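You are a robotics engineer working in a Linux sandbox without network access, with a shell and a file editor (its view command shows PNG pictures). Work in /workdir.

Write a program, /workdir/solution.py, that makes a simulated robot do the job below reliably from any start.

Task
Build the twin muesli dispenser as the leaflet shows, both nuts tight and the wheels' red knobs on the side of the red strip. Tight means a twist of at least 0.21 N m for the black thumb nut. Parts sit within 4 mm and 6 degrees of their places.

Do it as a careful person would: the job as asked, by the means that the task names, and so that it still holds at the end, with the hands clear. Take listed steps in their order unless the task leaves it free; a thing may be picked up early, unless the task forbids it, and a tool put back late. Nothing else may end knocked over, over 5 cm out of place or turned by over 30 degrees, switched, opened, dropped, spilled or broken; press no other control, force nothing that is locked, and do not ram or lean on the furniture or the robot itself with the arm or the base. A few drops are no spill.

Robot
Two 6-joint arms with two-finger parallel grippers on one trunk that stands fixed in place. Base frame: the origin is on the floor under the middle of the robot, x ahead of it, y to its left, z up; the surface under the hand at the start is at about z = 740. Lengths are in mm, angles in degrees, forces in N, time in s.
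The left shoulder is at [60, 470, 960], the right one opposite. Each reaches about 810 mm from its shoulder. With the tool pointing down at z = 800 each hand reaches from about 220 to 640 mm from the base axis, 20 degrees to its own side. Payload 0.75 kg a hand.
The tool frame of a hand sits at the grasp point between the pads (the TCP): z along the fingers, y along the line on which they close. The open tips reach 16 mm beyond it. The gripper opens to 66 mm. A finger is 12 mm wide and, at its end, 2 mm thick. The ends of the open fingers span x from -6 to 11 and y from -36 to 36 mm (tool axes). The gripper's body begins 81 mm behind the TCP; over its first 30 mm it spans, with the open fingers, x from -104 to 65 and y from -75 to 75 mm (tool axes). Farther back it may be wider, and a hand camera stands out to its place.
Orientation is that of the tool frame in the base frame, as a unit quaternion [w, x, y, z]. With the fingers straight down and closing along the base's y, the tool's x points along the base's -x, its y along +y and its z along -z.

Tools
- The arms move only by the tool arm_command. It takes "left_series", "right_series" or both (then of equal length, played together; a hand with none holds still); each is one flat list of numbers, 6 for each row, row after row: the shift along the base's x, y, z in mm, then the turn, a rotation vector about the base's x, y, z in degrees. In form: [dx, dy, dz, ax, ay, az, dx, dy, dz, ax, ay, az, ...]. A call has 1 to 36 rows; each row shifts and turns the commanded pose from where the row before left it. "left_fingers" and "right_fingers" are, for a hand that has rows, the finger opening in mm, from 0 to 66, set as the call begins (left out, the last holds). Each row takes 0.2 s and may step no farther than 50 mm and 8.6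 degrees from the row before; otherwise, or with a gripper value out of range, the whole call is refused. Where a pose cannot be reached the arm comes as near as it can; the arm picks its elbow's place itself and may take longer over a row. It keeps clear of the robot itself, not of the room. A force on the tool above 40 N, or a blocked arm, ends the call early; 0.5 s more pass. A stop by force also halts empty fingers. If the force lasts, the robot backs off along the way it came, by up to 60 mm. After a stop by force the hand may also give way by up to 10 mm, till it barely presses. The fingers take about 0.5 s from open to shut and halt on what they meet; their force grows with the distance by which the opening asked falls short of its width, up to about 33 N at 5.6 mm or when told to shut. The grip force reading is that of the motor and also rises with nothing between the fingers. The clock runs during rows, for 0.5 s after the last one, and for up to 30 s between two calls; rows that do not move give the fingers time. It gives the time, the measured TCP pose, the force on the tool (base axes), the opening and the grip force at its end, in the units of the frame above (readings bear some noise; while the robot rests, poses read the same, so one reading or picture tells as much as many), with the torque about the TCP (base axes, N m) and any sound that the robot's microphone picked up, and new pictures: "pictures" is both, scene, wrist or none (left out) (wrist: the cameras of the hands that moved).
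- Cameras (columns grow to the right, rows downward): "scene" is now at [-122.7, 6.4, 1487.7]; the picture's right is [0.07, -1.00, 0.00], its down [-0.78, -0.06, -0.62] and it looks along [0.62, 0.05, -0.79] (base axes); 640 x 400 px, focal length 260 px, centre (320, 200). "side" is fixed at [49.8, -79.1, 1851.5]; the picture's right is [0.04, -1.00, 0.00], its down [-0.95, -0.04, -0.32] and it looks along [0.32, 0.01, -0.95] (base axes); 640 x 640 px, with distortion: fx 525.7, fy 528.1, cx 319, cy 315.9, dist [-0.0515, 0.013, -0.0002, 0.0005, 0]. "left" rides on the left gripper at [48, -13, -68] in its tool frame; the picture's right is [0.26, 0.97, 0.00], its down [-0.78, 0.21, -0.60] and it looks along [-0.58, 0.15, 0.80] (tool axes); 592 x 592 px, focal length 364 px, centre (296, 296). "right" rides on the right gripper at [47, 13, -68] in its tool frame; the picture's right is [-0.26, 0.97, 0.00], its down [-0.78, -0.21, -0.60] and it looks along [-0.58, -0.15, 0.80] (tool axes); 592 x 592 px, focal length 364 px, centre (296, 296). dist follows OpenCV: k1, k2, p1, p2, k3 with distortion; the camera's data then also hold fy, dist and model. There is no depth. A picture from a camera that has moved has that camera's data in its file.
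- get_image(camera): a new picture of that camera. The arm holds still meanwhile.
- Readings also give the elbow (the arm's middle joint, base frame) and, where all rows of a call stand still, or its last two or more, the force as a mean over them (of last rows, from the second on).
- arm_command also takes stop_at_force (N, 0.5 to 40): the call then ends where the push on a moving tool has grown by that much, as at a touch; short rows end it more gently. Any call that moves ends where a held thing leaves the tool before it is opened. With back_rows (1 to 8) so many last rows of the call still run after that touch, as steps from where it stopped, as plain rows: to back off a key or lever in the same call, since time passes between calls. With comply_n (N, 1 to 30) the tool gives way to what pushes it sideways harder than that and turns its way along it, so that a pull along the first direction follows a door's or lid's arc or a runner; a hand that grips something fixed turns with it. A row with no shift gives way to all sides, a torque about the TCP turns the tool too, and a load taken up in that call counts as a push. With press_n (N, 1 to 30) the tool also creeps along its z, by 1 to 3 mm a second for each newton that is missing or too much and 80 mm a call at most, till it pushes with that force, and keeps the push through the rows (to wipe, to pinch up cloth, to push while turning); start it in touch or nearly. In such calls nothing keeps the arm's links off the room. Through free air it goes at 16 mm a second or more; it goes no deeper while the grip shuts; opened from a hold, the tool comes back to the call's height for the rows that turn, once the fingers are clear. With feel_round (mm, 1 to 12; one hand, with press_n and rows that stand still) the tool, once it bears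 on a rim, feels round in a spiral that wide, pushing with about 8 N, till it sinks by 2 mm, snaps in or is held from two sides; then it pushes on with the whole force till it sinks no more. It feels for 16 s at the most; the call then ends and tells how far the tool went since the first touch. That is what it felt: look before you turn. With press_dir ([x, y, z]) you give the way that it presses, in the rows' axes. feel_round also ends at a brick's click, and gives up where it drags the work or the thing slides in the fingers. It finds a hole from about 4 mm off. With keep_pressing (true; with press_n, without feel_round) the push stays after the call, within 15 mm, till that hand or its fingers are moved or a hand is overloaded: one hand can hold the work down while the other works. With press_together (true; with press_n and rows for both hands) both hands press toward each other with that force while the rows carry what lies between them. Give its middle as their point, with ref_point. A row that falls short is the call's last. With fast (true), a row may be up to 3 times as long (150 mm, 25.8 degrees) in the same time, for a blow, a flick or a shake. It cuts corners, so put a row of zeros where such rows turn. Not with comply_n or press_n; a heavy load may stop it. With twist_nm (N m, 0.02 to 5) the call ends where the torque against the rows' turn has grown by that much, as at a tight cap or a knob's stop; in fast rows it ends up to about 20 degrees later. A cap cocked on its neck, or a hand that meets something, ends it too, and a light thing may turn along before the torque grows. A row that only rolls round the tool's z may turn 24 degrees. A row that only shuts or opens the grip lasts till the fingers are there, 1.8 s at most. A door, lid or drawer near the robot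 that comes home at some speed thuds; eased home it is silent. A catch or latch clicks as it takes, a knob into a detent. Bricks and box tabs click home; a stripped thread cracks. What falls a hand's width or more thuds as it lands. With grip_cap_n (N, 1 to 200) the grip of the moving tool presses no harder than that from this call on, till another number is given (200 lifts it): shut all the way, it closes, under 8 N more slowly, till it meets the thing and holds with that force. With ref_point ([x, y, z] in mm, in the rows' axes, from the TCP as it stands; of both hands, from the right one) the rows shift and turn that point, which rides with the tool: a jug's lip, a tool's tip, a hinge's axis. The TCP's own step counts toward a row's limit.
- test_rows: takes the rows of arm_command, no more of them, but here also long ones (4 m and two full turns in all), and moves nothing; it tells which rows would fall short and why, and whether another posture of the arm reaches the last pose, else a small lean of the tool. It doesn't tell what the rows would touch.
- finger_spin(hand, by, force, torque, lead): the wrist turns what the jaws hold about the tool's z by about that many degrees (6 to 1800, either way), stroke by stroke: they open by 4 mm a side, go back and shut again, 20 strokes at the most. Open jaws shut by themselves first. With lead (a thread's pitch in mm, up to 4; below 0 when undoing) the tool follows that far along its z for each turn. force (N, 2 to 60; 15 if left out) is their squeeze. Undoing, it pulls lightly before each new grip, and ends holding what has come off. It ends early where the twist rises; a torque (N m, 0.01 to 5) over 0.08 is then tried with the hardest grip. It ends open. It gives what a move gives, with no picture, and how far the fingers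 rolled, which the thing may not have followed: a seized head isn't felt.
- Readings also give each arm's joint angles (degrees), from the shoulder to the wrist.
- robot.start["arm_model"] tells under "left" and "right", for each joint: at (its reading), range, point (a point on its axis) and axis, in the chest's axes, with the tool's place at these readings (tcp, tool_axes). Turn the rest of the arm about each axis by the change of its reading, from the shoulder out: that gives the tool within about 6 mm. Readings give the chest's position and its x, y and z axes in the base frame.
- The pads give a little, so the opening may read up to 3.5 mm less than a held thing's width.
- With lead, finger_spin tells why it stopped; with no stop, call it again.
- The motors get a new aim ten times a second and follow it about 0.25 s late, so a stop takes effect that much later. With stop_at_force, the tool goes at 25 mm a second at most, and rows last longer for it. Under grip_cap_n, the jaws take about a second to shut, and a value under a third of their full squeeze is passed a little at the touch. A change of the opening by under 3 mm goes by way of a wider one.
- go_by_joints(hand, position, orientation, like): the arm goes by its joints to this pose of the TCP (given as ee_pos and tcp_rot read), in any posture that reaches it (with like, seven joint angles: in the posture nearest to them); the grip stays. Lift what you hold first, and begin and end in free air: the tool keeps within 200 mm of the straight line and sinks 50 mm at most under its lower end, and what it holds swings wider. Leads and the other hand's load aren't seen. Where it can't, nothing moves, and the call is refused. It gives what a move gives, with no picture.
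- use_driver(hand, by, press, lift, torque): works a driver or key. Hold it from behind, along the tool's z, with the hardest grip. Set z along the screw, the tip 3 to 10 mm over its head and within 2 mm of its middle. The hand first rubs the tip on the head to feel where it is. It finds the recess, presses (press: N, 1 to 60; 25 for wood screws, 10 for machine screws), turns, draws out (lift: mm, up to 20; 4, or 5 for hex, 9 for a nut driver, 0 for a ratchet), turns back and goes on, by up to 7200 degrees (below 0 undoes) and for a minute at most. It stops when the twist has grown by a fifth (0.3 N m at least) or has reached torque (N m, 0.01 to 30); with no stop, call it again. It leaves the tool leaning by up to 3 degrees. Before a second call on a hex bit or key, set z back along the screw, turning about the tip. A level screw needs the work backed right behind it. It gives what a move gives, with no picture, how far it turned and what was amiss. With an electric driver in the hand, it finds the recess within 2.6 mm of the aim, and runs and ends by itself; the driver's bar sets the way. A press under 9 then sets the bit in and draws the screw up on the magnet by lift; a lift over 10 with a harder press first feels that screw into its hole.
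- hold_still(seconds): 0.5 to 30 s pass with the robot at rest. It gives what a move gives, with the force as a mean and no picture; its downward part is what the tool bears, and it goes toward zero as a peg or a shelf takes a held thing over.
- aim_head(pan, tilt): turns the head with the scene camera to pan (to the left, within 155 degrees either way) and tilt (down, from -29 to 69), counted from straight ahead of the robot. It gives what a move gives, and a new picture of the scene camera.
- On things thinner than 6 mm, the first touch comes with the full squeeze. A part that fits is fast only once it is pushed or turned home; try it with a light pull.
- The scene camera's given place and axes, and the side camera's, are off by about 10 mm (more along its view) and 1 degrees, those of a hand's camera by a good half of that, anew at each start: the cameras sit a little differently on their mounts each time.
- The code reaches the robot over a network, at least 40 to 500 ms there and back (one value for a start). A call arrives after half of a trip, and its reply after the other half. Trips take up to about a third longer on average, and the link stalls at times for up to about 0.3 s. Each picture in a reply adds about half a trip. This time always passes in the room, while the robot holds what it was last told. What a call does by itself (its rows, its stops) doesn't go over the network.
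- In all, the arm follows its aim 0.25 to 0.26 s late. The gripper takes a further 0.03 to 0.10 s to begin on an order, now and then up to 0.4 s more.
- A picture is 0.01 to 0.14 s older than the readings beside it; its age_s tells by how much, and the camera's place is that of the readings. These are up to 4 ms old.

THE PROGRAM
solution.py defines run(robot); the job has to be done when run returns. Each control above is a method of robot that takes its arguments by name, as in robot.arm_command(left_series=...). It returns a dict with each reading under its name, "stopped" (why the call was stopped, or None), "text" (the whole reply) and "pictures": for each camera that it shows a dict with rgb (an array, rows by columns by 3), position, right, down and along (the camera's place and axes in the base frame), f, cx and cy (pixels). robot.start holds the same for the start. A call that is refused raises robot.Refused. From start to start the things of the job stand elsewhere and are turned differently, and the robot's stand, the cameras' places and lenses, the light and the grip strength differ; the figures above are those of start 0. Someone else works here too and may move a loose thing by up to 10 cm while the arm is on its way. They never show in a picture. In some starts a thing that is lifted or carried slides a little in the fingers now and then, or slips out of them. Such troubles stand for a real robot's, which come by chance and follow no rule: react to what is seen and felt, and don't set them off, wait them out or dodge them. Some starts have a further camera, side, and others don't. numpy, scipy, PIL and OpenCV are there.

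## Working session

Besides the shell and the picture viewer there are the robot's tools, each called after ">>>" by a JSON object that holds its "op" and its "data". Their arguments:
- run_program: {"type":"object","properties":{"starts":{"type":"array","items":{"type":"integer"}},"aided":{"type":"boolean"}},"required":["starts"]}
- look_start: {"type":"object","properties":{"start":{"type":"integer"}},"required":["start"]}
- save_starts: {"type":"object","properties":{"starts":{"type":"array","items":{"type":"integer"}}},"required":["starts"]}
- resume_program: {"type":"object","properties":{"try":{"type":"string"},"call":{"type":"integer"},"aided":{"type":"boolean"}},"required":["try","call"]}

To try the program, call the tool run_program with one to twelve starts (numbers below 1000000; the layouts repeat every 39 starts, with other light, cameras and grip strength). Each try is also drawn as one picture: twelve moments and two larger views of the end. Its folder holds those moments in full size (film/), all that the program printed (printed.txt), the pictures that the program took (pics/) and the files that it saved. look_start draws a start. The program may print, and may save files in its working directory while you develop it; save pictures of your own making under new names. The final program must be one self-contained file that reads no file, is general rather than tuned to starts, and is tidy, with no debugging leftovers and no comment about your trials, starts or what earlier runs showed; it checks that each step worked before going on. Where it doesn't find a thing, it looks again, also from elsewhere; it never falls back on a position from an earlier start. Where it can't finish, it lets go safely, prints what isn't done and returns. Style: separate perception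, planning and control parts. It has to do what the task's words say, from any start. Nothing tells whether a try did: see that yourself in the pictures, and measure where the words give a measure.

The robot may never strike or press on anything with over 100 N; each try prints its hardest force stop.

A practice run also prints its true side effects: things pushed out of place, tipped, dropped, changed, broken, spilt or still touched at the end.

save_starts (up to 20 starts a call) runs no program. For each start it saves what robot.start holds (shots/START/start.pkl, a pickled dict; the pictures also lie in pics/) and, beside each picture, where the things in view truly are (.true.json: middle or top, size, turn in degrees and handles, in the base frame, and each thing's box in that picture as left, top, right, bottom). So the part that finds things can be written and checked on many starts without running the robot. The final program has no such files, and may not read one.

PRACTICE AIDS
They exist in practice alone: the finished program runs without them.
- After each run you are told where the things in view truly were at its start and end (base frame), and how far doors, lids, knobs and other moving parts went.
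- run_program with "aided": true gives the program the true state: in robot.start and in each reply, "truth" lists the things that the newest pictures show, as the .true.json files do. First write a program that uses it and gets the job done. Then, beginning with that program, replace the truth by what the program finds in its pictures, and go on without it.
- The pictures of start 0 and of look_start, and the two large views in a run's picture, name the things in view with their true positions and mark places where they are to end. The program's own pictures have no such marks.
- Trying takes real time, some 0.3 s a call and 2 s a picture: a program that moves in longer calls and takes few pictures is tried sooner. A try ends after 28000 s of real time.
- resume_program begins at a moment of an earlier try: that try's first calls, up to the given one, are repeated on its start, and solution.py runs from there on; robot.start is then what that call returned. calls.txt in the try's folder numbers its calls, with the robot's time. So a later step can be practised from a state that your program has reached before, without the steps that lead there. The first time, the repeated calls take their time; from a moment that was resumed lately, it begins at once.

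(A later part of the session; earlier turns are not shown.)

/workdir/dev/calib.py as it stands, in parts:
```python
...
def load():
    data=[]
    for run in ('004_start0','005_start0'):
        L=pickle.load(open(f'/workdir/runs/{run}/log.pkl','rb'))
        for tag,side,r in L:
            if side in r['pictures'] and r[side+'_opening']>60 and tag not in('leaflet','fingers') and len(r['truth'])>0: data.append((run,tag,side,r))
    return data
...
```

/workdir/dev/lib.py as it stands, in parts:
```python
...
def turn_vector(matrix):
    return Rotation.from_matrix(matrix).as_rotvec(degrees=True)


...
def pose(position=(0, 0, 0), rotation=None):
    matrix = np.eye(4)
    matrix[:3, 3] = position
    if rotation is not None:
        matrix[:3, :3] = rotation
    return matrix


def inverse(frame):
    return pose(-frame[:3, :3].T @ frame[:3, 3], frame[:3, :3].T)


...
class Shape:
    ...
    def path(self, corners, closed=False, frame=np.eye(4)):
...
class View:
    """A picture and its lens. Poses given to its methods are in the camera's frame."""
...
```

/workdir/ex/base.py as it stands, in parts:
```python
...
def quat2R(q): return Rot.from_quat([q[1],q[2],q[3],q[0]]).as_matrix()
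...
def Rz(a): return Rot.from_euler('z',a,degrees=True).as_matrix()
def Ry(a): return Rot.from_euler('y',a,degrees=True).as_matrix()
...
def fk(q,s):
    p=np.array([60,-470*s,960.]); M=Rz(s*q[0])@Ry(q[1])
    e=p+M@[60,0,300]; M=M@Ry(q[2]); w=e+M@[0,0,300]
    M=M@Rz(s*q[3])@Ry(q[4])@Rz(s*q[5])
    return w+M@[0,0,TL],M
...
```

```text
look right t 48.1 cmd [300. -50. 950.] err [-0.9 -1.7 -7.2] [-0.9  0.3  0.3] F [-4.2, -6.6, -1.9] None dq [ 0.04  0.65  0.36 -0.2  -0.01 -0.26] open 66.3 0.0
look right t 50.1 cmd [ 430. -100.  960.] err [  0.3  -0.5 -20.2] [-1.8  1.7 -0.1] F [5.3, 6.0, 0.0] None dq [-0.08  2.45 -0.37  0.    0.48 -0.01] open 66.3 0.0
small right t 51.3 cmd [394.5 -87.5 959.6] err [  1.1  -1.  -18.7] [-1.5  1.1  0.1] F [4.1, 5.3, -1.5] None dq [-0.15  2.14  0.03 -0.02 -0.37 -0.23] open 66.3 0.0
small right t 52.5 cmd [ 426.8 -100.3  952.4] err [-4.1 -4.3 -9.9] [-0.8  1.2 -0. ] F [-4.0, -4.4, -0.3] None dq [-0.05  0.35  1.03  0.38  0.11 -0.28] open 66.3 0.0
small right t 53.6 cmd [391.1 -92.6 948.6] err [ -0.4  -0.2 -17.9] [-1.3  1.4  0. ] F [5.2, 5.1, -2.1] None dq [ 0.03  2.13 -0.04  0.11 -0.21 -0.06] open 66.3 0.1
small right t 54.7 cmd [ 425.8 -101.4  950.5] err [-3.8 -3.1 -9.2] [-0.8  1.3 -0.1] F [-4.5, -3.6, 0.6] None dq [-0.07  0.48  0.67  0.58  0.32 -0.33] open 66.3 0.1
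small right t 55.9 cmd [387.9 -92.5 958. ] err [  0.9   0.7 -16.4] [-1.3  0.7  0.3] F [4.2, 5.5, -1.3] None dq [-0.01  2.09 -0.1  -0.21 -0.35 -0.34] open 66.3 0.1
park right t 59.4 cmd [ 330. -500. 1080.] err [ 2.3  1.3 -5.6] [-0.1  0.9  0.2] F [4.9, -0.3, 0.4] None dq [ 0.44  1.05  0.12 -0.2  -0.17  0.24] open 66.3 0.1
real 1797871346.7013726 1797871428.8401225

start 25: the program ran to its end; ended at 59 s after 29 calls; force stops 0; side effects: none; picture: runs/008_start25/film.png
truly, at the start (base frame, mm): dispenser base middle [477.0, 114.0, 801.0], turned -94.0 degrees; wooden yoke middle [311.0, 141.0, 745.0], turned -97.0 degrees; portion cup middle [492.0, 343.0, 761.0], turned -64.0 degrees; black pillar middle [577.0, 105.0, 780.0], turned -73.0 degrees; wheel chamber middle [342.0, 511.0, 777.0], turned -112.0 degrees; paddle wheel middle [348.0, 369.0, 758.0], turned -96.0 degrees; clear hopper middle [651.0, 484.0, 794.0], turned -90.0 degrees; hopper lid middle [514.0, 509.0, 756.0], turned 138.0 degrees; portion cup middle [315.0, -145.0, 761.0], turned -110.0 degrees; black pillar middle [615.0, 55.0, 780.0], turned 30.0 degrees; wheel chamber middle [598.0, -60.0, 777.0], turned 84.0 degrees; paddle wheel middle [654.0, -157.0, 758.0], turned 108.0 degrees; clear hopper middle [531.0, -404.0, 794.0], turned -156.0 degrees; hopper lid middle [347.0, -360.0, 756.0], turned 42.0 degrees; black thumb nut middle [606.0, 241.0, 748.0], turned -102.0 degrees; black thumb nut middle [545.0, -172.0, 748.0], turned 21.0 degrees
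truly, at the end (base frame, mm): dispenser base middle [477.0, 114.0, 801.0], turned -94.0 degrees; wooden yoke middle [311.0, 141.0, 745.0], turned -97.0 degrees; portion cup middle [492.0, 343.0, 761.0], turned -64.0 degrees; black pillar middle [577.0, 105.0, 780.0], turned -73.0 degrees; wheel chamber middle [342.0, 511.0, 777.0], turned -112.0 degrees; paddle wheel middle [348.0, 369.0, 758.0], turned -96.0 degrees; clear hopper middle [651.0, 484.0, 794.0], turned -90.0 degrees; hopper lid middle [514.0, 509.0, 756.0], turned 138.0 degrees; portion cup middle [315.0, -145.0, 761.0], turned -110.0 degrees; black pillar middle [615.0, 55.0, 780.0], turned 30.0 degrees; wheel chamber middle [598.0, -60.0, 777.0], turned 84.0 degrees; paddle wheel middle [654.0, -157.0, 758.0], turned 108.0 degrees; clear hopper middle [531.0, -404.0, 794.0], turned -156.0 degrees; hopper lid middle [347.0, -360.0, 756.0], turned 42.0 degrees; black thumb nut middle [606.0, 241.0, 748.0], turned -102.0 degrees; black thumb nut middle [545.0, -172.0, 748.0], turned 21.0 degrees
-0.27 -0.34 -0.34  0.05] open 66.0 0.0
small left t 30.1 cmd [433.2  92.8 971.1] err [ -4.5   2.8 -11. ] [0.9 1.4 0.4] F [-4.0, 4.7, -0.6] None dq [0.09 0.45 0.99 0.18 0.25 0.5 ] open 66.0 0.1
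small left t 31.0 cmd [407.6  93.2 978.1] err [  0.7  -0.2 -16.2] [ 1.4  0.7 -0.2] F [5.1, -5.3, -1.3] None dq [ 0.08  1.76  0.2  -0.55 -0.39 -0.05] open 66.0 0.0
park left t 34.6 cmd [ 330.  500. 1080.] err [ 1.6 -0.2 -7.3] [ 0.1  0.8 -0.1] F [3.2, -0.6, 0.3] None dq [ 0.24  0.85  0.62 -0.2  -0.57  0.04] open 66.0 0.0
look right t 36.1 cmd [ 350. -450. 1000.] err [-1.3  0.4 -1. ] [-0.2  0.2 -0.1] F [-0.1, 0.8, 1.9] None dq [ 0.28  0.12  0.08 -0.21  0.12  0.26] open 66.2 0.1
look right t 38.6 cmd [ 400. -330.  940.] err [-1.4 -0.8 -1.3] [-0.   0.5  0.1] F [0.2, -0.6, 1.8] None dq [-0.17  0.2   0.07  0.38  0.2  -0.56] open 66.2 0.1
look right t 44.1 cmd [ 400. -250.  930.] err [-2.9 -2.8 -5.8] [-0.6  0.8 -0.3] F [-4.2, -3.3, -1.0] None dq [-0.11  0.38  0.56  0.    0.06  0.19] open 66.2 0.1
look right t 46.9 cmd [ 380. -150.  950.] err [-2.6 -4.3 -6.4] [-1.   1.1  0.2] F [-4.0, -3.9, -0.6] None dq [-0.21  0.52  0.43  0.16  0.61 -0.52] open 66.2 0.1
look right t 48.7 cmd [300. -50. 950.] err [-1.3 -3.1 -7.8] [-0.8  0.4  0.3] F [-3.2, -5.6, -0.5] None dq [-0.06  0.35  0.96  0.   -0.41 -0.36] open 66.2 0.1
look right t 50.7 cmd [ 430. -100.  960.] err [  0.4  -1.4 -18. ] [-1.7  1.4  0. ] F [6.1, 5.6, -0.1] None dq [-0.08  2.05 -0.27 -0.1   0.38 -0.21] open 66.2 0.2
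small right t 51.8 cmd [404.2 -99.5 965.7] err [  1.5  -1.3 -16.7] [-1.3  1.1  0. ] F [4.3, 5.0, -1.1] None dq [-0.16  1.96 -0.03 -0.05 -0.23 -0.27] open 66.2 0.1
small right t 52.9 cmd [ 442.5 -104.1  977.8] err [ -4.4  -3.6 -12. ] [-1.2  1.1 -0.2] F [-4.0, -3.7, 0.3] None dq [ 0.08  0.44  1.12 -0.02  0.09  0.22] open 66.2 0.0
small right t 54.0 cmd [408.2 -92.2 978.3] err [ -1.4  -0.3 -16.4] [-1.3  0.9  0.3] F [5.6, 5.8, -1.3] None dq [ 0.16  1.51  0.52 -0.23 -0.51 -0.08] open 66.2 0.0
small right t 54.9 cmd [ 438.  -103.4  970.2] err [ -3.3  -5.2 -10.9] [-0.9  1.3 -0.4] F [-4.4, -4.1, -0.3] None dq [-0.22  0.3   1.15  0.38  0.15 -0.12] open 66.2 0.1
small right t 55.8 cmd [404.4 -97.6 973.8] err [  0.4  -0.1 -15.1] [-1.4  1.   0.2] F [4.4, 6.7, -0.7] None dq [ 0.03  1.83 -0.15 -0.13  0.13 -0.28] open 66.2 0.1
park right t 59.4 cmd [ 330. -500. 1080.] err [-0.2  1.  -5.9] [-0.1  0.7  0. ] F [5.0, -0.5, 1.4] None dq [ 0.34  0.45  0.72 -0.2  -0.37  0.24] open 66.2 0.1
real 1797871390.4625869 1797871466.4199235

start 27: the program ran to its end; ended at 56 s after 29 calls; force stops 0; side effects: none; picture: runs/008_start27/film.png
truly, at the start (base frame, mm): dispenser base middle [483.0, 21.0, 801.0], turned -89.0 degrees; wooden yoke middle [354.0, 43.0, 745.0], turned -93.0 degrees; portion cup middle [596.0, 239.0, 761.0], turned -144.0 degrees; black pillar middle [489.0, 413.0, 780.0], turned -90.0 degrees; wheel chamber middle [699.0, 293.0, 777.0], turned 129.0 degrees; paddle wheel middle [337.0, 280.0, 758.0], turned -26.0 degrees; clear hopper middle [530.0, 508.0, 794.0], turned -118.0 degrees; hopper lid middle [375.0, 456.0, 756.0], turned -126.0 degrees; portion cup middle [296.0, -167.0, 761.0], turned -91.0 degrees; black pillar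 middle [533.0, -335.0, 780.0], turned -144.0 degrees; wheel chamber middle [352.0, -471.0, 777.0], turned 102.0 degrees; paddle wheel middle [620.0, -104.0, 758.0], turned 136.0 degrees; clear hopper middle [518.0, -436.0, 794.0], turned 96.0 degrees; hopper lid middle [381.0, -338.0, 756.0], turned -16.0 degrees; black thumb nut middle [580.0, 130.0, 748.0], turned 105.0 degrees; black thumb nut middle [633.0, -283.0, 748.0], turned 101.0 degrees
truly, at the end (base frame, mm): dispenser base middle [483.0, 21.0, 801.0], turned -89.0 degrees; wooden yoke middle [354.0, 43.0, 745.0], turned -93.0 degrees; portion cup middle [596.0, 239.0, 761.0], turned -144.0 degrees; black pillar middle [489.0, 413.0, 780.0], turned -90.0 degrees; wheel chamber middle [699.0, 293.0, 777.0], turned 129.0 degrees; paddle wheel middle [337.0, 280.0, 758.0], turned -26.0 degrees; clear hopper middle [530.0, 508.0, 794.0], turned -118.0 degrees; hopper lid middle [375.0, 456.0, 756.0], turned -126.0 degrees; portion cup middle [296.0, -167.0, 761.0], turned -91.0 degrees; black pillar middle [533.0, -335.0, 780.0], turned -144.0 degrees; wheel chamber middle [352.0, -471.0, 777.0], turned 102.0 degrees; paddle wheel middle [620.0, -104.0, 758.0], turned 136.0 degrees; clear hopper middle [518.0, -436.0, 794.0], turned 96.0 degrees; hopper lid middle [381.0, -338.0, 756.0], turned -16.0 degrees; black thumb nut middle [580.0, 130.0, 748.0], turned 105.0 degrees; black thumb nut middle [633.0, -283.0, 748.0], turned 101.0 degrees
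 None dq [ 0.1   2.38 -0.27 -0.34 -0.29 -0.19] open 65.9 0.0
small left t 27.8 cmd [421.5  93.3 960.3] err [ -3.7   3.6 -12. ] [1.  1.2 0.4] F [-4.3, 4.1, 0.3] None dq [-0.04  0.64  0.94  0.1   0.07  0.29] open 65.9 0.0
small left t 28.7 cmd [390.6  95.7 954.8] err [ -0.6   1.7 -18.4] [ 1.5  0.9 -0.3] F [3.4, -4.1, -1.4] None dq [-0.05  1.86  0.56 -0.16 -0.64 -0.31] open 65.9 0.0
park left t 32.1 cmd [ 330.  500. 1080.] err [ 4.7  1.1 -4.8] [ 0.1  0.9 -0.1] F [5.0, 0.2, 2.2] None dq [ 0.14  1.55 -0.48 -0.2  -0.17  0.04] open 65.9 0.1
look right t 33.5 cmd [ 350. -450. 1000.] err [ 0.2 -1.6  0.6] [0.  0.2 0.1] F [0.2, 0.4, 2.1] None dq [-0.32  0.22 -0.42 -0.01  0.42 -0.44] open 66.1 0.0
look right t 36.0 cmd [ 400. -330.  940.] err [-0.5 -1.6 -5.7] [-0.2  1.2  0.1] F [-3.3, -0.6, 0.9] None dq [-0.37  0.9  -0.13  0.48  0.2  -0.76] open 66.1 0.1
look right t 41.3 cmd [ 400. -250.  930.] err [-2.7 -3.3 -5.8] [-0.5  0.6 -0.4] F [-2.1, -2.7, 0.6] None dq [-0.11  0.28  0.76 -0.2  -0.14  0.39] open 66.1 0.1
look right t 43.9 cmd [ 380. -150.  950.] err [-3.6 -3.5 -6.9] [-1.   1.   0.2] F [-3.3, -4.0, -1.1] None dq [-0.01  0.42  0.63  0.06  0.31 -0.32] open 66.1 0.0
look right t 45.6 cmd [300. -50. 950.] err [-1.2 -3.  -7.2] [-0.8  0.3  0.3] F [-4.2, -6.6, -1.8] None dq [-0.06  0.25  0.96  0.   -0.41 -0.36] open 66.1 0.0
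look right t 47.5 cmd [ 430. -100.  960.] err [ -2.   -1.1 -15.3] [-1.5  1.8 -0.2] F [5.0, 6.4, 0.1] None dq [ 0.02  1.65 -0.27  0.2   0.88 -0.01] open 66.1 0.0
small right t 48.5 cmd [388.3 -95.7 952.2] err [ -0.1   0.8 -15.9] [-1.4  0.8  0.4] F [4.9, 5.9, -1.0] None dq [ 0.17  2.05 -0.29 -0.26 -0.04 -0.27] open 66.1 0.1
small right t 49.3 cmd [419.1 -94.5 954.7] err [-4.4 -2.4 -6.5] [-0.7  1.3 -0.4] F [-4.6, -4.8, 0.4] None dq [0.12 0.29 0.47 0.33 0.68 0.39] open 66.1 0.0
small right t 50.3 cmd [386.2 -85.2 965.1] err [  0.    1.1 -15.8] [-1.6  0.8  0.4] F [4.2, 6.1, -2.2] None dq [ 0.22  2.11 -0.36 -0.49  0.19  0.01] open 66.1 0.0
small right t 51.3 cmd [421.5 -91.  958. ] err [-2.2 -1.2 -8.8] [-1.1  1.1 -0.4] F [-3.8, -4.7, 0.1] None dq [ 0.16  0.91 -0.07 -0.11  0.75  0.53] open 66.1 0.0
small right t 52.1 cmd [391.5 -86.2 971.7] err [  1.5   1.1 -16.3] [-1.5  0.9  0.4] F [4.4, 5.3, -1.2] None dq [ 0.05  2.22 -0.48 -0.43  0.01 -0.11] open 66.1 0.0
park right t 55.5 cmd [ 330. -500. 1080.] err [ 1.9  1.8 -5.9] [ 0.1  0.7 -0.1] F [3.1, 0.3, 0.7] None dq [ 0.34  0.85  0.32  0.1  -0.47  0.44] open 66.1 0.0
real 1797871305.6480742 1797871388.989509
```

```bash
cd /workdir; ls runs; tail -qn1 runs/0*/printed.txt | tail -12 | cut -c1-200
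```

```text
002_start1
004_start0
005_start0
006_start0
007_start0
008_start0
008_start1
008_start10
008_start11
008_start13
008_start14
008_start18
008_start21
008_start24
008_start25
008_start27
008_start5
real 1797871389.6974452 1797871469.3569996
real 1797871346.8809774 1797871428.3006127
real 1797871391.678832 1797871470.4904718
real 1797871346.362161 1797871431.3771102
real 1797871391.3003452 1797871464.4416628
real 1797871306.1570754 1797871392.9095182
real 1797871305.94778 1797871399.649159
real 1797871348.876093 1797871430.0137348
real 1797871346.7013726 1797871428.8401225
real 1797871390.4625869 1797871466.4199235
real 1797871305.6480742 1797871388.989509
real 1797871305.6470473 1797871391.2694075
```

```bash
cd /workdir && export OMP_NUM_THREADS=1; cat > dev/fric.py <<'EOF'
import sys,glob;sys.path.insert(0,'/workdir/ex')
from base import *
def chain(q,s):
    p=np.array([60,-470*s,960.]); M=Rz(s*q[0]);F=[(p,M[:,2]*s)]
    M=M@Ry(q[1]);F.append((p,M[:,1]));p=p+M@[60,0,300];M=M@Ry(q[2]);F.append((p,M[:,1]))
    p=p+M@[0,0,300];M=M@Rz(s*q[3]);F.append((p,M[:,2]*s));M=M@Ry(q[4]);F.append((p,M[:,1]));M=M@Rz(s*q[5]);F.append((p,M[:,2]*s))
    return p+M@[0,0,199.7],F
def grav(q,s):
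    t,F=chain(q,s); e=F[2][0];w=F[3][0];sh=F[0][0]
    ms=[((sh+e)/2,.8,1),((e+w)/2,.7,2),(w+(t-w)*.4,.8,5)]
    return np.array([sum(a@np.cross(c-p,[0,0,-m*9.81])/1000 for c,m,k in ms if k>=j) for j,(p,a) in enumerate(F)])
def jac(q,s):
    t,F=chain(q,s); return np.array([np.r_[np.radians(np.cross(a,t-p)),a] for p,a in F]).T
D=[]
for f in sorted(glob.glob('/workdir/runs/008*/log.pkl')):
    prev={}
    for tag,side,r in pickle.load(open(f,'rb')):
        if 'qc' not in r: continue
        s=1 if side=='right' else -1
        q=np.delete(r[side+'_joint angles'],2)
        if side in prev: D.append((f.split('/')[-2],side,tag,r['qc'],r['qc']-prev[side],q-r['qc'],grav(r['qc'],s),jac(r['qc'],s)))
        prev[side]=r['qc']
pickle.dump(D,open('/workdir/tmp/fric.pkl','wb'))
res=np.full((len(D),6),np.nan)
for j in range(6):
    I=[i for i,d in enumerate(D) if abs(d[4][j])>2.4]
    A=np.array([[-np.sign(D[i][4][j]),-np.sign(D[i][4][j])*abs(D[i][6][j]),D[i][6][j]] for i in I]);y=np.array([D[i][5][j] for i in I])
    c=np.linalg.lstsq(A,y,rcond=1e-6)[0];res[I,j]=y-A@c;print(j,len(I),c,np.nanstd(res[:,j]),'g range',np.abs(A[:,2]).min().round(2),np.abs(A[:,2]).max().round(2))
for d,e in list(zip(D,res))[:48]: print(d[0][4:],d[1][0],d[2],e,(d[7]@np.nan_to_num(e)))
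EOF
python dev/fric.py; python - <<'EOF'
import cv2,glob,numpy as np
fs=[sorted(glob.glob(d+'/pics/*scene.png'))[-1] for d in sorted(glob.glob('/workdir/runs/008*'))]
ims=[cv2.resize(cv2.imread(f)[90:330,100:540],None,fx=1.5,fy=1.5,interpolation=cv2.INTER_CUBIC) for f in fs]
for im,f in zip(ims,fs): cv2.putText(im,f.split('/')[-3][4:],(5,350),0,.6,(0,255,255),1)
cv2.imwrite('/workdir/tmp/a.png',np.vstack([np.hstack(ims[i:i+3]) for i in range(0,12,3)]))
EOF
```

```text
0 232 [0.06 0.   0.  ] 0.1596052307108866 g range 0.0 0.0
1 206 [0.12 0.12 0.2 ] 0.20661290902754278 g range 2.86 6.84
2 210 [ 0.73 -0.09  0.12] 0.3148474686770131 g range 3.15 3.61
3 147 [ 0.16  4.9  -3.72] 0.1982640764610839 g range 0.0 0.1
4 228 [0.25 0.12 0.17] 0.24331106148465406 g range 0.0 0.36
5 207 [0.22 0.   0.  ] 0.23446203295856052 g range 0.0 0.0
start0 l look [ 0.04  0.13  0.06   nan -0.13  0.18] [ 0.24 -0.2  -0.98  0.03  0.06  0.14]
start0 l look [-0.01  0.03   nan -0.1  -0.36  0.25] [ 1.23 -0.37 -0.13 -0.12 -0.35  0.15]
start0 l look [-0.04  0.04  0.03 -0.04 -0.09  0.08] [ 0.34  0.3  -0.43  0.02 -0.03  0.11]
start0 l look [-0.05   nan  0.29   nan -0.48 -0.1 ] [ 0.43  0.14 -1.32 -0.12 -0.14 -0.05]
start0 l look [ 0.11  0.    0.22   nan -0.26 -0.04] [-0.81 -0.38 -1.18 -0.03 -0.02 -0.14]
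start0 l look [-0.14 -0.    0.24  0.2  -0.46   nan] [ 0.63  0.34 -0.85 -0.3  -0.    0.17]
start0 l small [  nan   nan   nan   nan -0.36   nan] [ 0.7  -0.86  0.56 -0.27 -0.23 -0.02]
start0 l small [-0.14  0.09   nan  0.26   nan -0.41] [ 0.44  0.54 -0.85  0.05  0.12 -0.13]
start0 l small [0.1   nan  nan  nan  nan 0.16] [-0.64 -0.61  0.   -0.05  0.05  0.05]
start0 l small [-0.06  0.03 -0.01  0.17  0.14   nan] [-0.12  0.45 -0.49  0.    0.22  0.14]
start0 l small [ 0.02   nan   nan  0.46   nan -0.34] [-0.96 -0.83 -0.08 -0.17  0.22 -0.16]
start0 l park [ 0.08  0.03  0.26 -0.04 -0.02  0.02] [-0.67 -0.32 -1.53  0.01  0.28 -0.06]
start0 r look [-0.16  0.33 -0.04   nan -0.33 -0.32] [ 1.59 -0.74 -1.67  0.06 -0.04  0.15]
start0 r look [-0.31 -0.07   nan  0.1  -0.16 -0.45] [ 1.08 -1.24  0.39  0.15 -0.09  0.12]
start0 r look [-0.04  0.04  0.13 -0.04  0.01  0.08] [-0.4  -0.78 -0.92 -0.13  0.14 -0.11]
start0 r look [-0.05   nan  0.19   nan -0.48  0.2 ] [ 0.78  0.21 -0.76  0.23 -0.18 -0.24]
start0 r look [ 0.21 -0.2   0.62   nan -0.56 -0.04] [-1.88  0.21 -1.56  0.12 -0.07  0.24]
start0 r look [ 0.16  0.1   0.34 -0.6  -0.46   nan] [-0.28  0.03 -2.29 -0.37 -0.41  0.4 ]
start0 r small [ 0.18   nan  0.39   nan -0.52   nan] [-1.43  0.87 -1.72  0.1  -0.08  0.2 ]
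start0 r small [  nan -0.06  0.3    nan   nan -0.07] [-0.99 -1.08 -1.49 -0.21  0.15  0.06]
start0 r small [  nan -0.09  0.21   nan -0.34 -0.07] [-0.01  0.05 -0.08  0.15 -0.16  0.08]
start0 r small [-0.11   nan   nan   nan -0.28 -0.04] [ 1.23 -0.01  0.46  0.19 -0.2  -0.06]
start0 r small [  nan   nan  0.17 -0.05   nan   nan] [-0.46 -0.71 -1.08 -0.16  0.08  0.02]
start0 r park [ 0.38  0.23 -0.14   nan  0.08  0.12] [ 0.85  1.72 -0.38  0.02  0.17  0.26]
start1 l look [-0.26 -0.17 -0.04   nan -0.03 -0.12] [ 0.25  1.33  1.05 -0.04 -0.24  0.14]
start1 l look [-0.11 -0.27   nan  0.1   0.04 -0.35] [ 0.06  0.39  1.65 -0.15 -0.11 -0.19]
start1 l look [ 0.06 -0.06  0.13 -0.24 -0.09  0.28] [-0.1   0.52 -0.21  0.18 -0.13  0.14]
start1 l look [ 0.05   nan -0.21   nan  0.02  0.3 ] [ 0.43 -0.96  1.18 -0.17 -0.1   0.25]
start1 l look [ 0.01 -0.2   0.42   nan -0.46  0.16] [-0.15  0.17 -0.53 -0.2  -0.12  0.16]
start1 l look [-0.24 -0.1   0.24 -0.1  -0.26   nan] [ 1.4   1.91 -0.23 -0.03 -0.14  0.18]
start1 l small [  nan   nan -0.1   0.49  0.08 -0.6 ] [-0.73 -0.95  0.46 -0.13  0.14 -0.37]
start1 l small [-0.    0.04  0.29   nan -0.32   nan] [-0.34  0.28 -1.69 -0.    0.01 -0.02]
start1 l small [-0.14 -0.02  0.33  0.25   nan -0.27] [-0.57  1.65 -1.93  0.15  0.29 -0.01]
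start1 l small [  nan  0.24   nan -0.1   0.35  0.14] [-0.54  0.97 -2.83  0.45  0.38  0.1 ]
start1 l small [ nan  nan  nan  nan 0.21  nan] [-0.42  0.48 -0.34  0.16  0.14  0.  ]
start1 l park [-0.22  0.33 -0.24   nan  0.18 -0.28] [ 0.72  1.13 -0.33 -0.03  0.27 -0.06]
start1 r look [-0.26 -0.37  0.16   nan  0.07 -0.02] [-1.15 -1.41  1.23  0.01 -0.14 -0.24]
start1 r look [-0.01  0.03   nan -0.1   0.04  0.15] [ 0.05 -0.37 -0.16 -0.1  -0.   -0.12]
start1 r look [-0.14  0.14 -0.17  0.16  0.01 -0.22] [ 0.94  0.02 -0.16  0.14  0.07  0.02]
start1 r look [-0.05   nan -0.51   nan  0.12 -0.1 ] [ 1.8   1.22  2.8   0.26 -0.29  0.04]
start1 r look [ 0.01 -0.1   0.02   nan  0.04  0.06] [-0.15 -0.17  0.69  0.03 -0.02 -0.06]
start1 r look [-0.14  0.1   0.04 -0.1  -0.26   nan] [ 1.41 -0.58 -0.72  0.03 -0.14 -0.08]
start1 r small [ 0.09  0.18 -0.17 -0.28   nan  0.29] [ 0.43  0.75 -0.4  -0.08 -0.1  -0.07]
start1 r small [-0.01   nan -0.01 -0.13  0.11   nan] [ 0.06 -0.47 -0.14 -0.16 -0.02  0.03]
start1 r small [ 0.12  0.03   nan -0.32   nan   nan] [-0.26  0.25 -0.25 -0.22 -0.21  0.22]
start1 r small [-0.1   0.16 -0.13   nan   nan -0.09] [ 1.09 -0.17 -0.62 -0.06 -0.01 -0.03]
start1 r small [-0.01 -0.1  -0.05   nan   nan -0.01] [ 0.21  0.06  1.23  0.11 -0.1  -0.  ]
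start1 r park [-0.22  0.23  0.06   nan -0.22 -0.58] [ 0.94 -1.16 -1.43  0.01  0.07  0.36]
```

View /workdir/tmp/a.png

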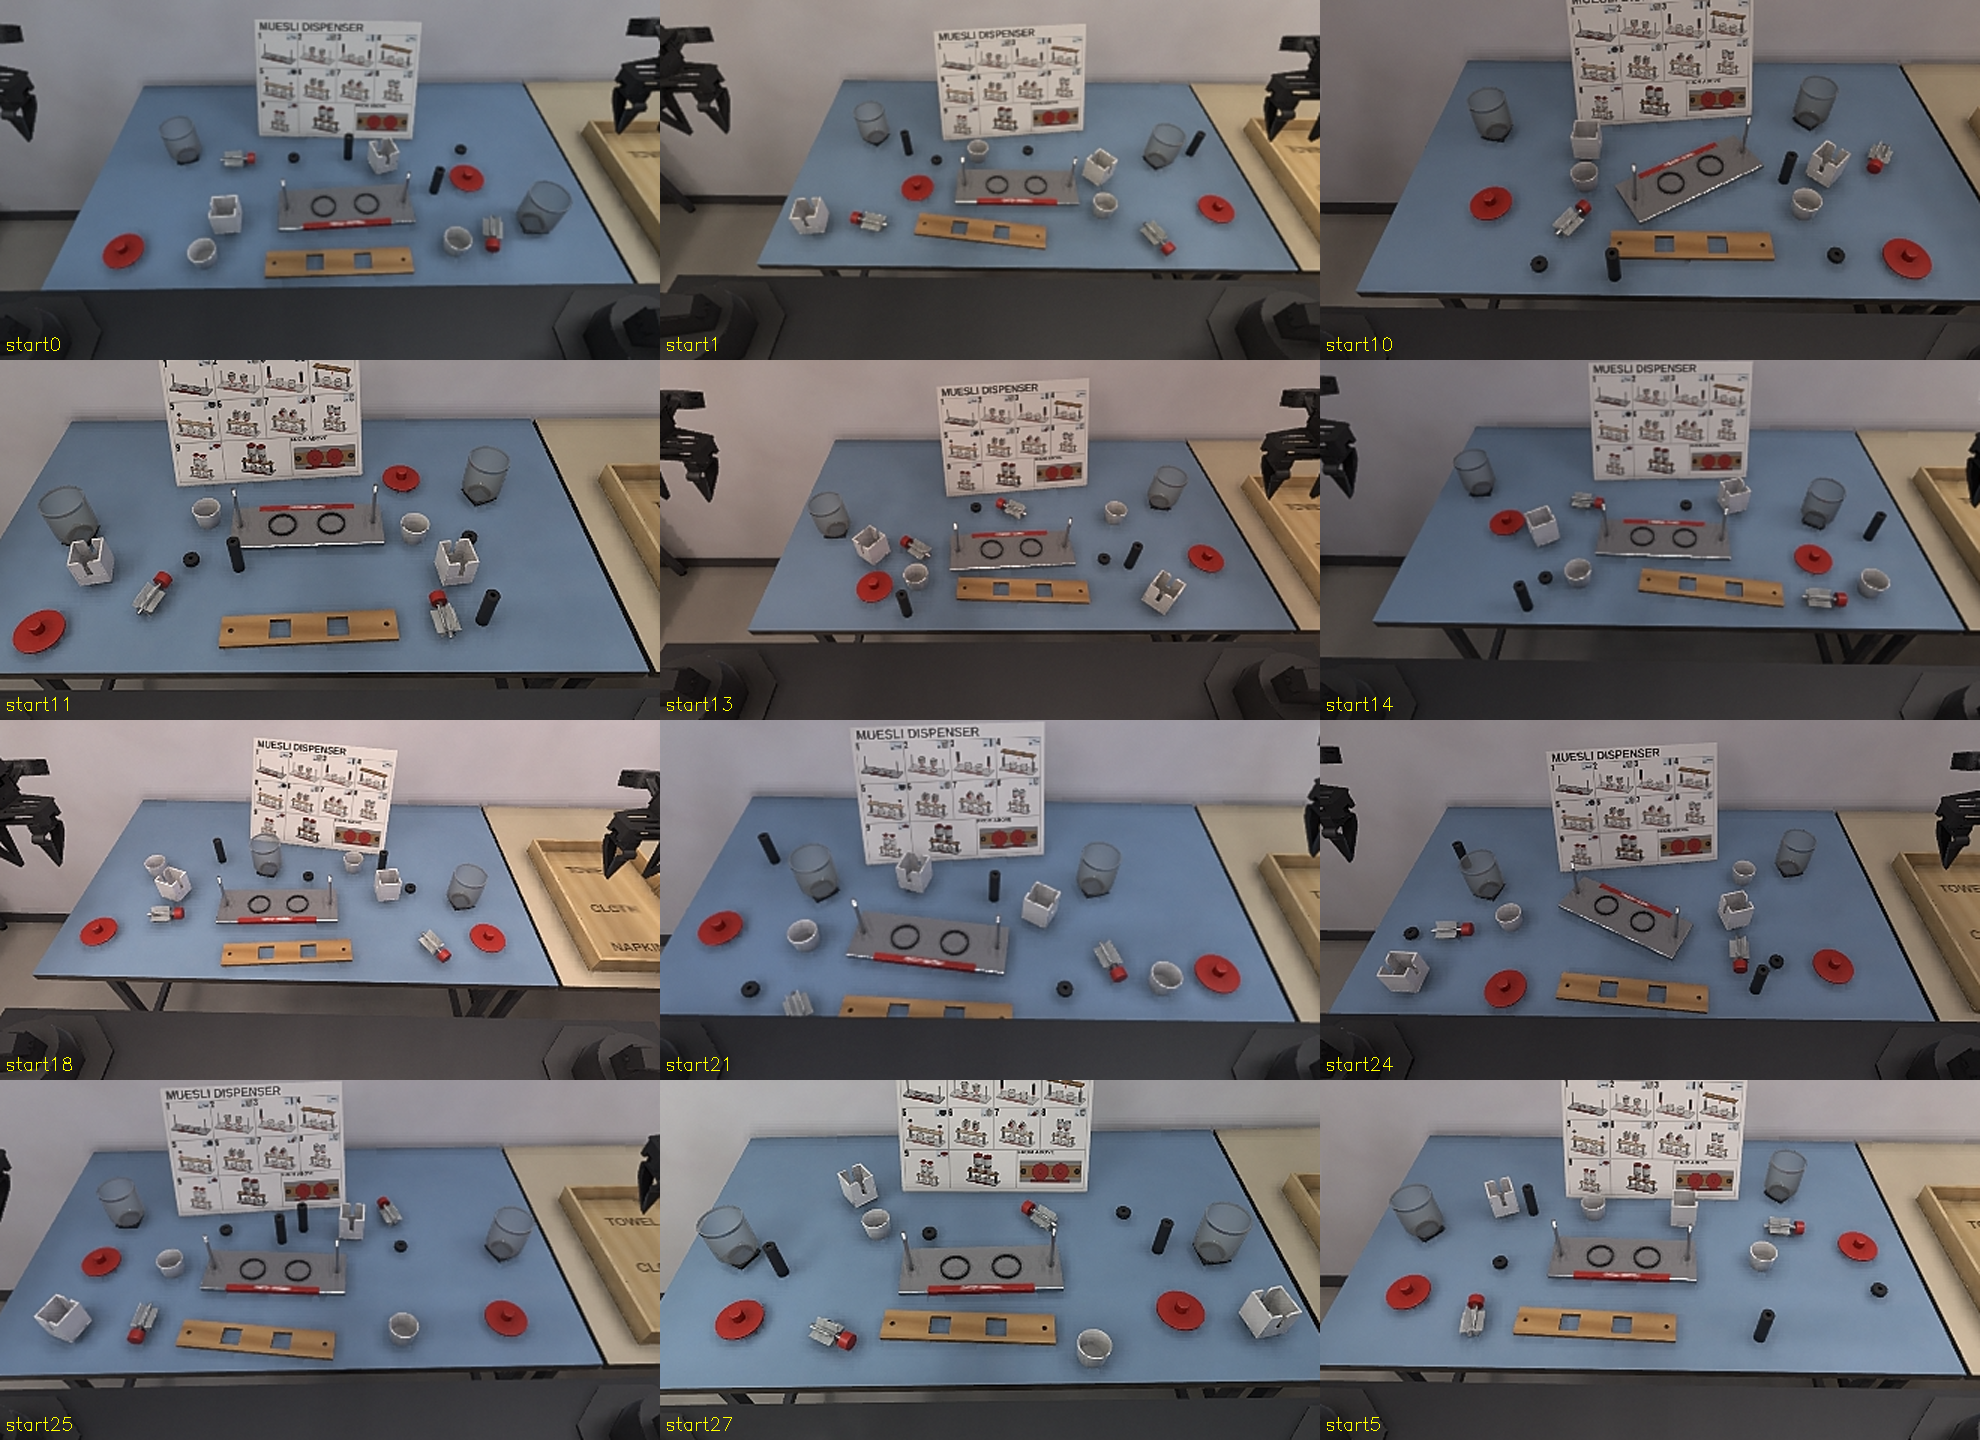

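```bash
cd /workdir && export OMP_NUM_THREADS=1; cat > tmp/p.py <<'EOF'
import sys;sys.path.insert(0,'ex')
from base import *
L=pickle.load(open('runs/006_start0/log.pkl','rb'))
for tag,side,r in L[:42]:
    p,M=fk(r['qc'],1); qr=np.delete(r[side+'_joint angles'],2)
    print(tag[:4],r['time'],np.round(r['qc'][0]-26.565,1),qr-r['qc'],np.array(r[side+'_ee_pos'])-p,np.array(r[side+'_ee_pos'])-fk(qr,1)[0])
L=pickle.load(open('runs/008_start0/log.pkl','rb'))
sys.path.insert(0,'dev')
from lib import *
for tag,side,r in L:
    if tag=='look' and side=='right':
        v=View(r['pictures'][side]);T=pose(r[side+'_ee_pos'],quat2R(r[side+'_tcp_rot']));M=inverse(T)@v.stated;print(M[:3,3],turn_vector(M[:3,:3]), r['pictures'][side]['position'],r['pictures'][side]['right'],r['right_tcp_rot'])
EOF
python tmp/p.py
```

```text
park 1.8 0.0 [ 0.13 -0.15 -0.18 -0.1   0.14  0.23] [-0.1  0.6  2.3] [-0.29 -0.13  0.38]
rest 4.0 0.0 [ 0.13 -0.15 -0.18 -0.1   0.14  0.23] [0.1 0.4 1.8] [-0.09 -0.33 -0.12]
rest 6.2 0.0 [ 0.13 -0.15 -0.08 -0.1   0.14  0.23] [-0.1  0.4  1.4] [ 0.17 -0.1  -0.03]
rest 8.3 0.0 [ 0.13 -0.15 -0.08 -0.1   0.04  0.23] [-0.6  0.3  1. ] [-0.64 -0.35 -0.43]
all 9.5 0.3 [-0.17 -0.35  0.22 -0.   -0.36 -0.07] [ 0.14 -1.05  1.34] [-0.53 -0.16  0.08]
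all 10.7 0.6 [-0.07 -0.45  0.02 -0.3  -0.46  0.13] [ 1.81 -0.55  2.73] [-0.3  -0.03 -0.12]
all 11.8 0.9 [-0.17 -0.45  0.02 -0.3  -0.26 -0.07] [ 1.71 -1.4   3.25] [-0.1  -0.01  0.43]
all 13.0 1.2 [-0.17 -0.65  0.02 -0.5  -0.46 -0.07] [ 2.25 -1.71  3.62] [-0.58 -0.11 -0.41]
all 14.2 1.5 [-0.07 -0.55 -0.08 -0.5  -0.26 -0.07] [ 1.91 -0.87  4.13] [-0.47  0.21  0.3 ]
all 15.4 1.8 [-0.07 -0.55 -0.08 -0.2  -0.06 -0.17] [ 1.11 -0.49  3.68] [-0.23  0.01 -0.17]
all 16.6 2.1 [-0.07 -0.65 -0.08 -0.4  -0.16  0.13] [ 1.84 -1.16  4.68] [-0.2  -0.28  0.28]
all 17.8 2.4 [-0.07 -0.55 -0.08 -0.3  -0.16  0.03] [ 1.69 -0.99  4.01] [-0.17 -0.4   0.29]
all 19.0 2.7 [-0.17 -0.55 -0.08 -0.3  -0.06 -0.17] [ 1.26 -1.07  3.29] [-0.64  0.19 -0.43]
all 20.1 3.0 [-0.27 -0.65  0.02 -0.4  -0.16  0.13] [ 2.26 -2.2   4.3 ] [-0.01 -0.07  0.5 ]
all 21.3 3.0 [-0.27 -0.65  0.02 -0.4  -0.16  0.13] [ 1.96 -2.3   4.  ] [-0.31 -0.17  0.2 ]
all 22.4 3.0 [-0.27 -0.65  0.02 -0.4  -0.16  0.13] [ 1.66 -2.3   3.8 ] [-0.61 -0.17 -0.  ]
all 23.6 2.5 [ 0.23 -0.15  0.52 -0.    0.44  0.33] [-5.19 -1.25 -0.99] [-0.66 -0.41  0.06]
all 24.8 2.0 [0.23 0.35 0.72 0.1  0.44 0.43] [-6.28 -1.38 -5.25] [-0.35 -0.21 -0.13]
all 26.1 1.5 [0.33 0.65 0.62 0.1  0.34 0.13] [-5.69 -0.57 -6.87] [-0.16 -0.41 -0.11]
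all 27.2 1.0 [0.23 0.65 0.62 0.1  0.44 0.23] [-5.61 -1.14 -7.05] [-0.17 -0.37 -0.15]
all 28.4 0.5 [0.13 0.65 0.72 0.2  0.44 0.23] [-6.25 -1.28 -7.4 ] [-0.56 -0.1   0.14]
all 29.6 0.0 [ 0.23  0.45  1.02  0.2   0.24 -0.07] [-6.7 -0.9 -7.5] [-0.06 -0.03  0.37]
all 30.7 -0.3 [ 0.43  0.65  0.72 -0.1   0.34  0.13] [-6.4  -0.11 -7.9 ] [-0.74 -0.15 -0.07]
all 31.9 -0.6 [0.23 0.85 0.62 0.1  0.24 0.13] [-4.86 -0.27 -8.86] [-0.31 -0.16 -0.09]
all 33.1 -0.9 [0.03 0.75 0.72 0.   0.24 0.03] [-4.38 -1.79 -8.47] [-0.17 -0.02  0.22]
all 34.2 -1.2 [ 0.23  0.65  0.82 -0.    0.24  0.23] [-5.77 -0.97 -8.84] [-0.6  -0.26 -0.21]
all 35.4 -1.2 [ 0.13  0.65  0.82 -0.    0.24  0.13] [-5.07 -1.27 -8.04] [-0.18  0.05  0.59]
all 36.6 -1.2 [ 0.13  0.55  0.72 -0.    0.14  0.13] [-4.77 -1.17 -7.74] [-0.67 -0.23 -0.31]
all 37.7 0.0 [ 0.03 -0.65 -0.08 -0.2  -0.06  0.13] [ 0.6 -0.8  4.5] [-0.25 -0.75 -0.26]
all 38.9 2.0 [ 0.03 -0.75 -0.18 -0.3  -0.26  0.03] [1.72 0.52 5.55] [-0.66  0.12  0.07]
all 40.0 2.0 [ 0.03 -0.75  0.02 -0.2  -0.26  0.13] [0.92 0.22 4.95] [-0.34  0.05  0.37]
all 41.2 2.0 [ 0.03 -0.75  0.02 -0.2  -0.26  0.13] [0.72 0.12 4.65] [-0.54 -0.05  0.07]
all 42.6 5.0 [ 0.13 -1.25  0.32 -0.3  -0.36  0.13] [ 0.14 -0.35  5.72] [-0.43 -0.4   0.02]
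all 43.8 5.0 [ 0.13 -0.95  0.32 -0.1   0.04  0.13] [-1.46 -0.25  4.32] [-0.29 -0.05 -0.04]
all 44.9 5.0 [ 0.13 -0.85  0.32 -0.1   0.04  0.13] [-1.56 -0.25  4.22] [-0.31  0.    0.44]
all 46.5 0.0 [ 0.23  0.65  0.72 -0.    0.34  0.33] [-5.8 -0.9 -7.4] [-0.52  0.02  0.33]
all 47.7 0.0 [ 0.23  0.55  0.62 -0.    0.24  0.23] [-4.8 -0.6 -6.8] [-0.34 -0.09 -0.2 ]
all 48.9 0.0 [ 0.23  0.55  0.52 -0.    0.24  0.23] [-4.5 -0.5 -6.5] [-0.51 -0.23 -0.38]
s2 50.3 0.0 [ 0.23  0.25  0.82 -0.   -0.06  0.23] [-4.82 -0.71 -5.59] [-0.41 -0.23  0.02]
s2 51.6 0.0 [ 0.23 -0.05  0.72 -0.1  -0.16  0.33] [-3.54 -0.12 -2.48] [-0.13  0.22  0.67]
s2 53.0 0.0 [ 0.23 -0.35  0.92 -0.1  -0.36  0.13] [-3.86 -0.63 -1.66] [-0.19 -0.16  0.48]
s2 54.4 0.0 [ 0.23 -0.65  1.12 -0.1  -0.66  0.13] [-3.87 -0.74 -0.64] [-0.27 -0.3   0.49]
[ 48.4   12.87 -68.7 ] [-25.58 -33.35 100.75] [ 315.9 -438.8 1073.8] [ 0.25  0.97 -0.05] [-0.089, -0.002, 0.996, 0.0]
[ 47.69  12.11 -68.7 ] [-25.62 -33.33 100.65] [ 370.4 -278.8  997.2] [0.9  0.43 0.03] [0.074, 0.421, 0.903, -0.039]
[ 47.34  13.14 -68.59] [-25.69 -33.35 100.78] [ 392.7 -301.7  992.2] [-1.    0.09  0.01] [0.009, 0.764, -0.645, -0.002]
[ 47.78  12.98 -68.59] [-25.65 -33.31 100.84] [ 324.4 -181.  1001.1] [-0.43  0.9   0.04] [0.072, -0.341, 0.937, 0.025]
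[ 47.98  12.75 -68.93] [-25.72 -33.26 100.79] [ 257.3  -81.  1009.9] [-0.58  0.81 -0.01] [-0.006, -0.425, 0.905, -0.005]
[ 47.29  13.04 -68.69] [-25.66 -33.27 100.86] [ 362.6 -137.6  977.5] [-0.45  0.89  0.11] [0.227, -0.332, 0.912, 0.079]
```

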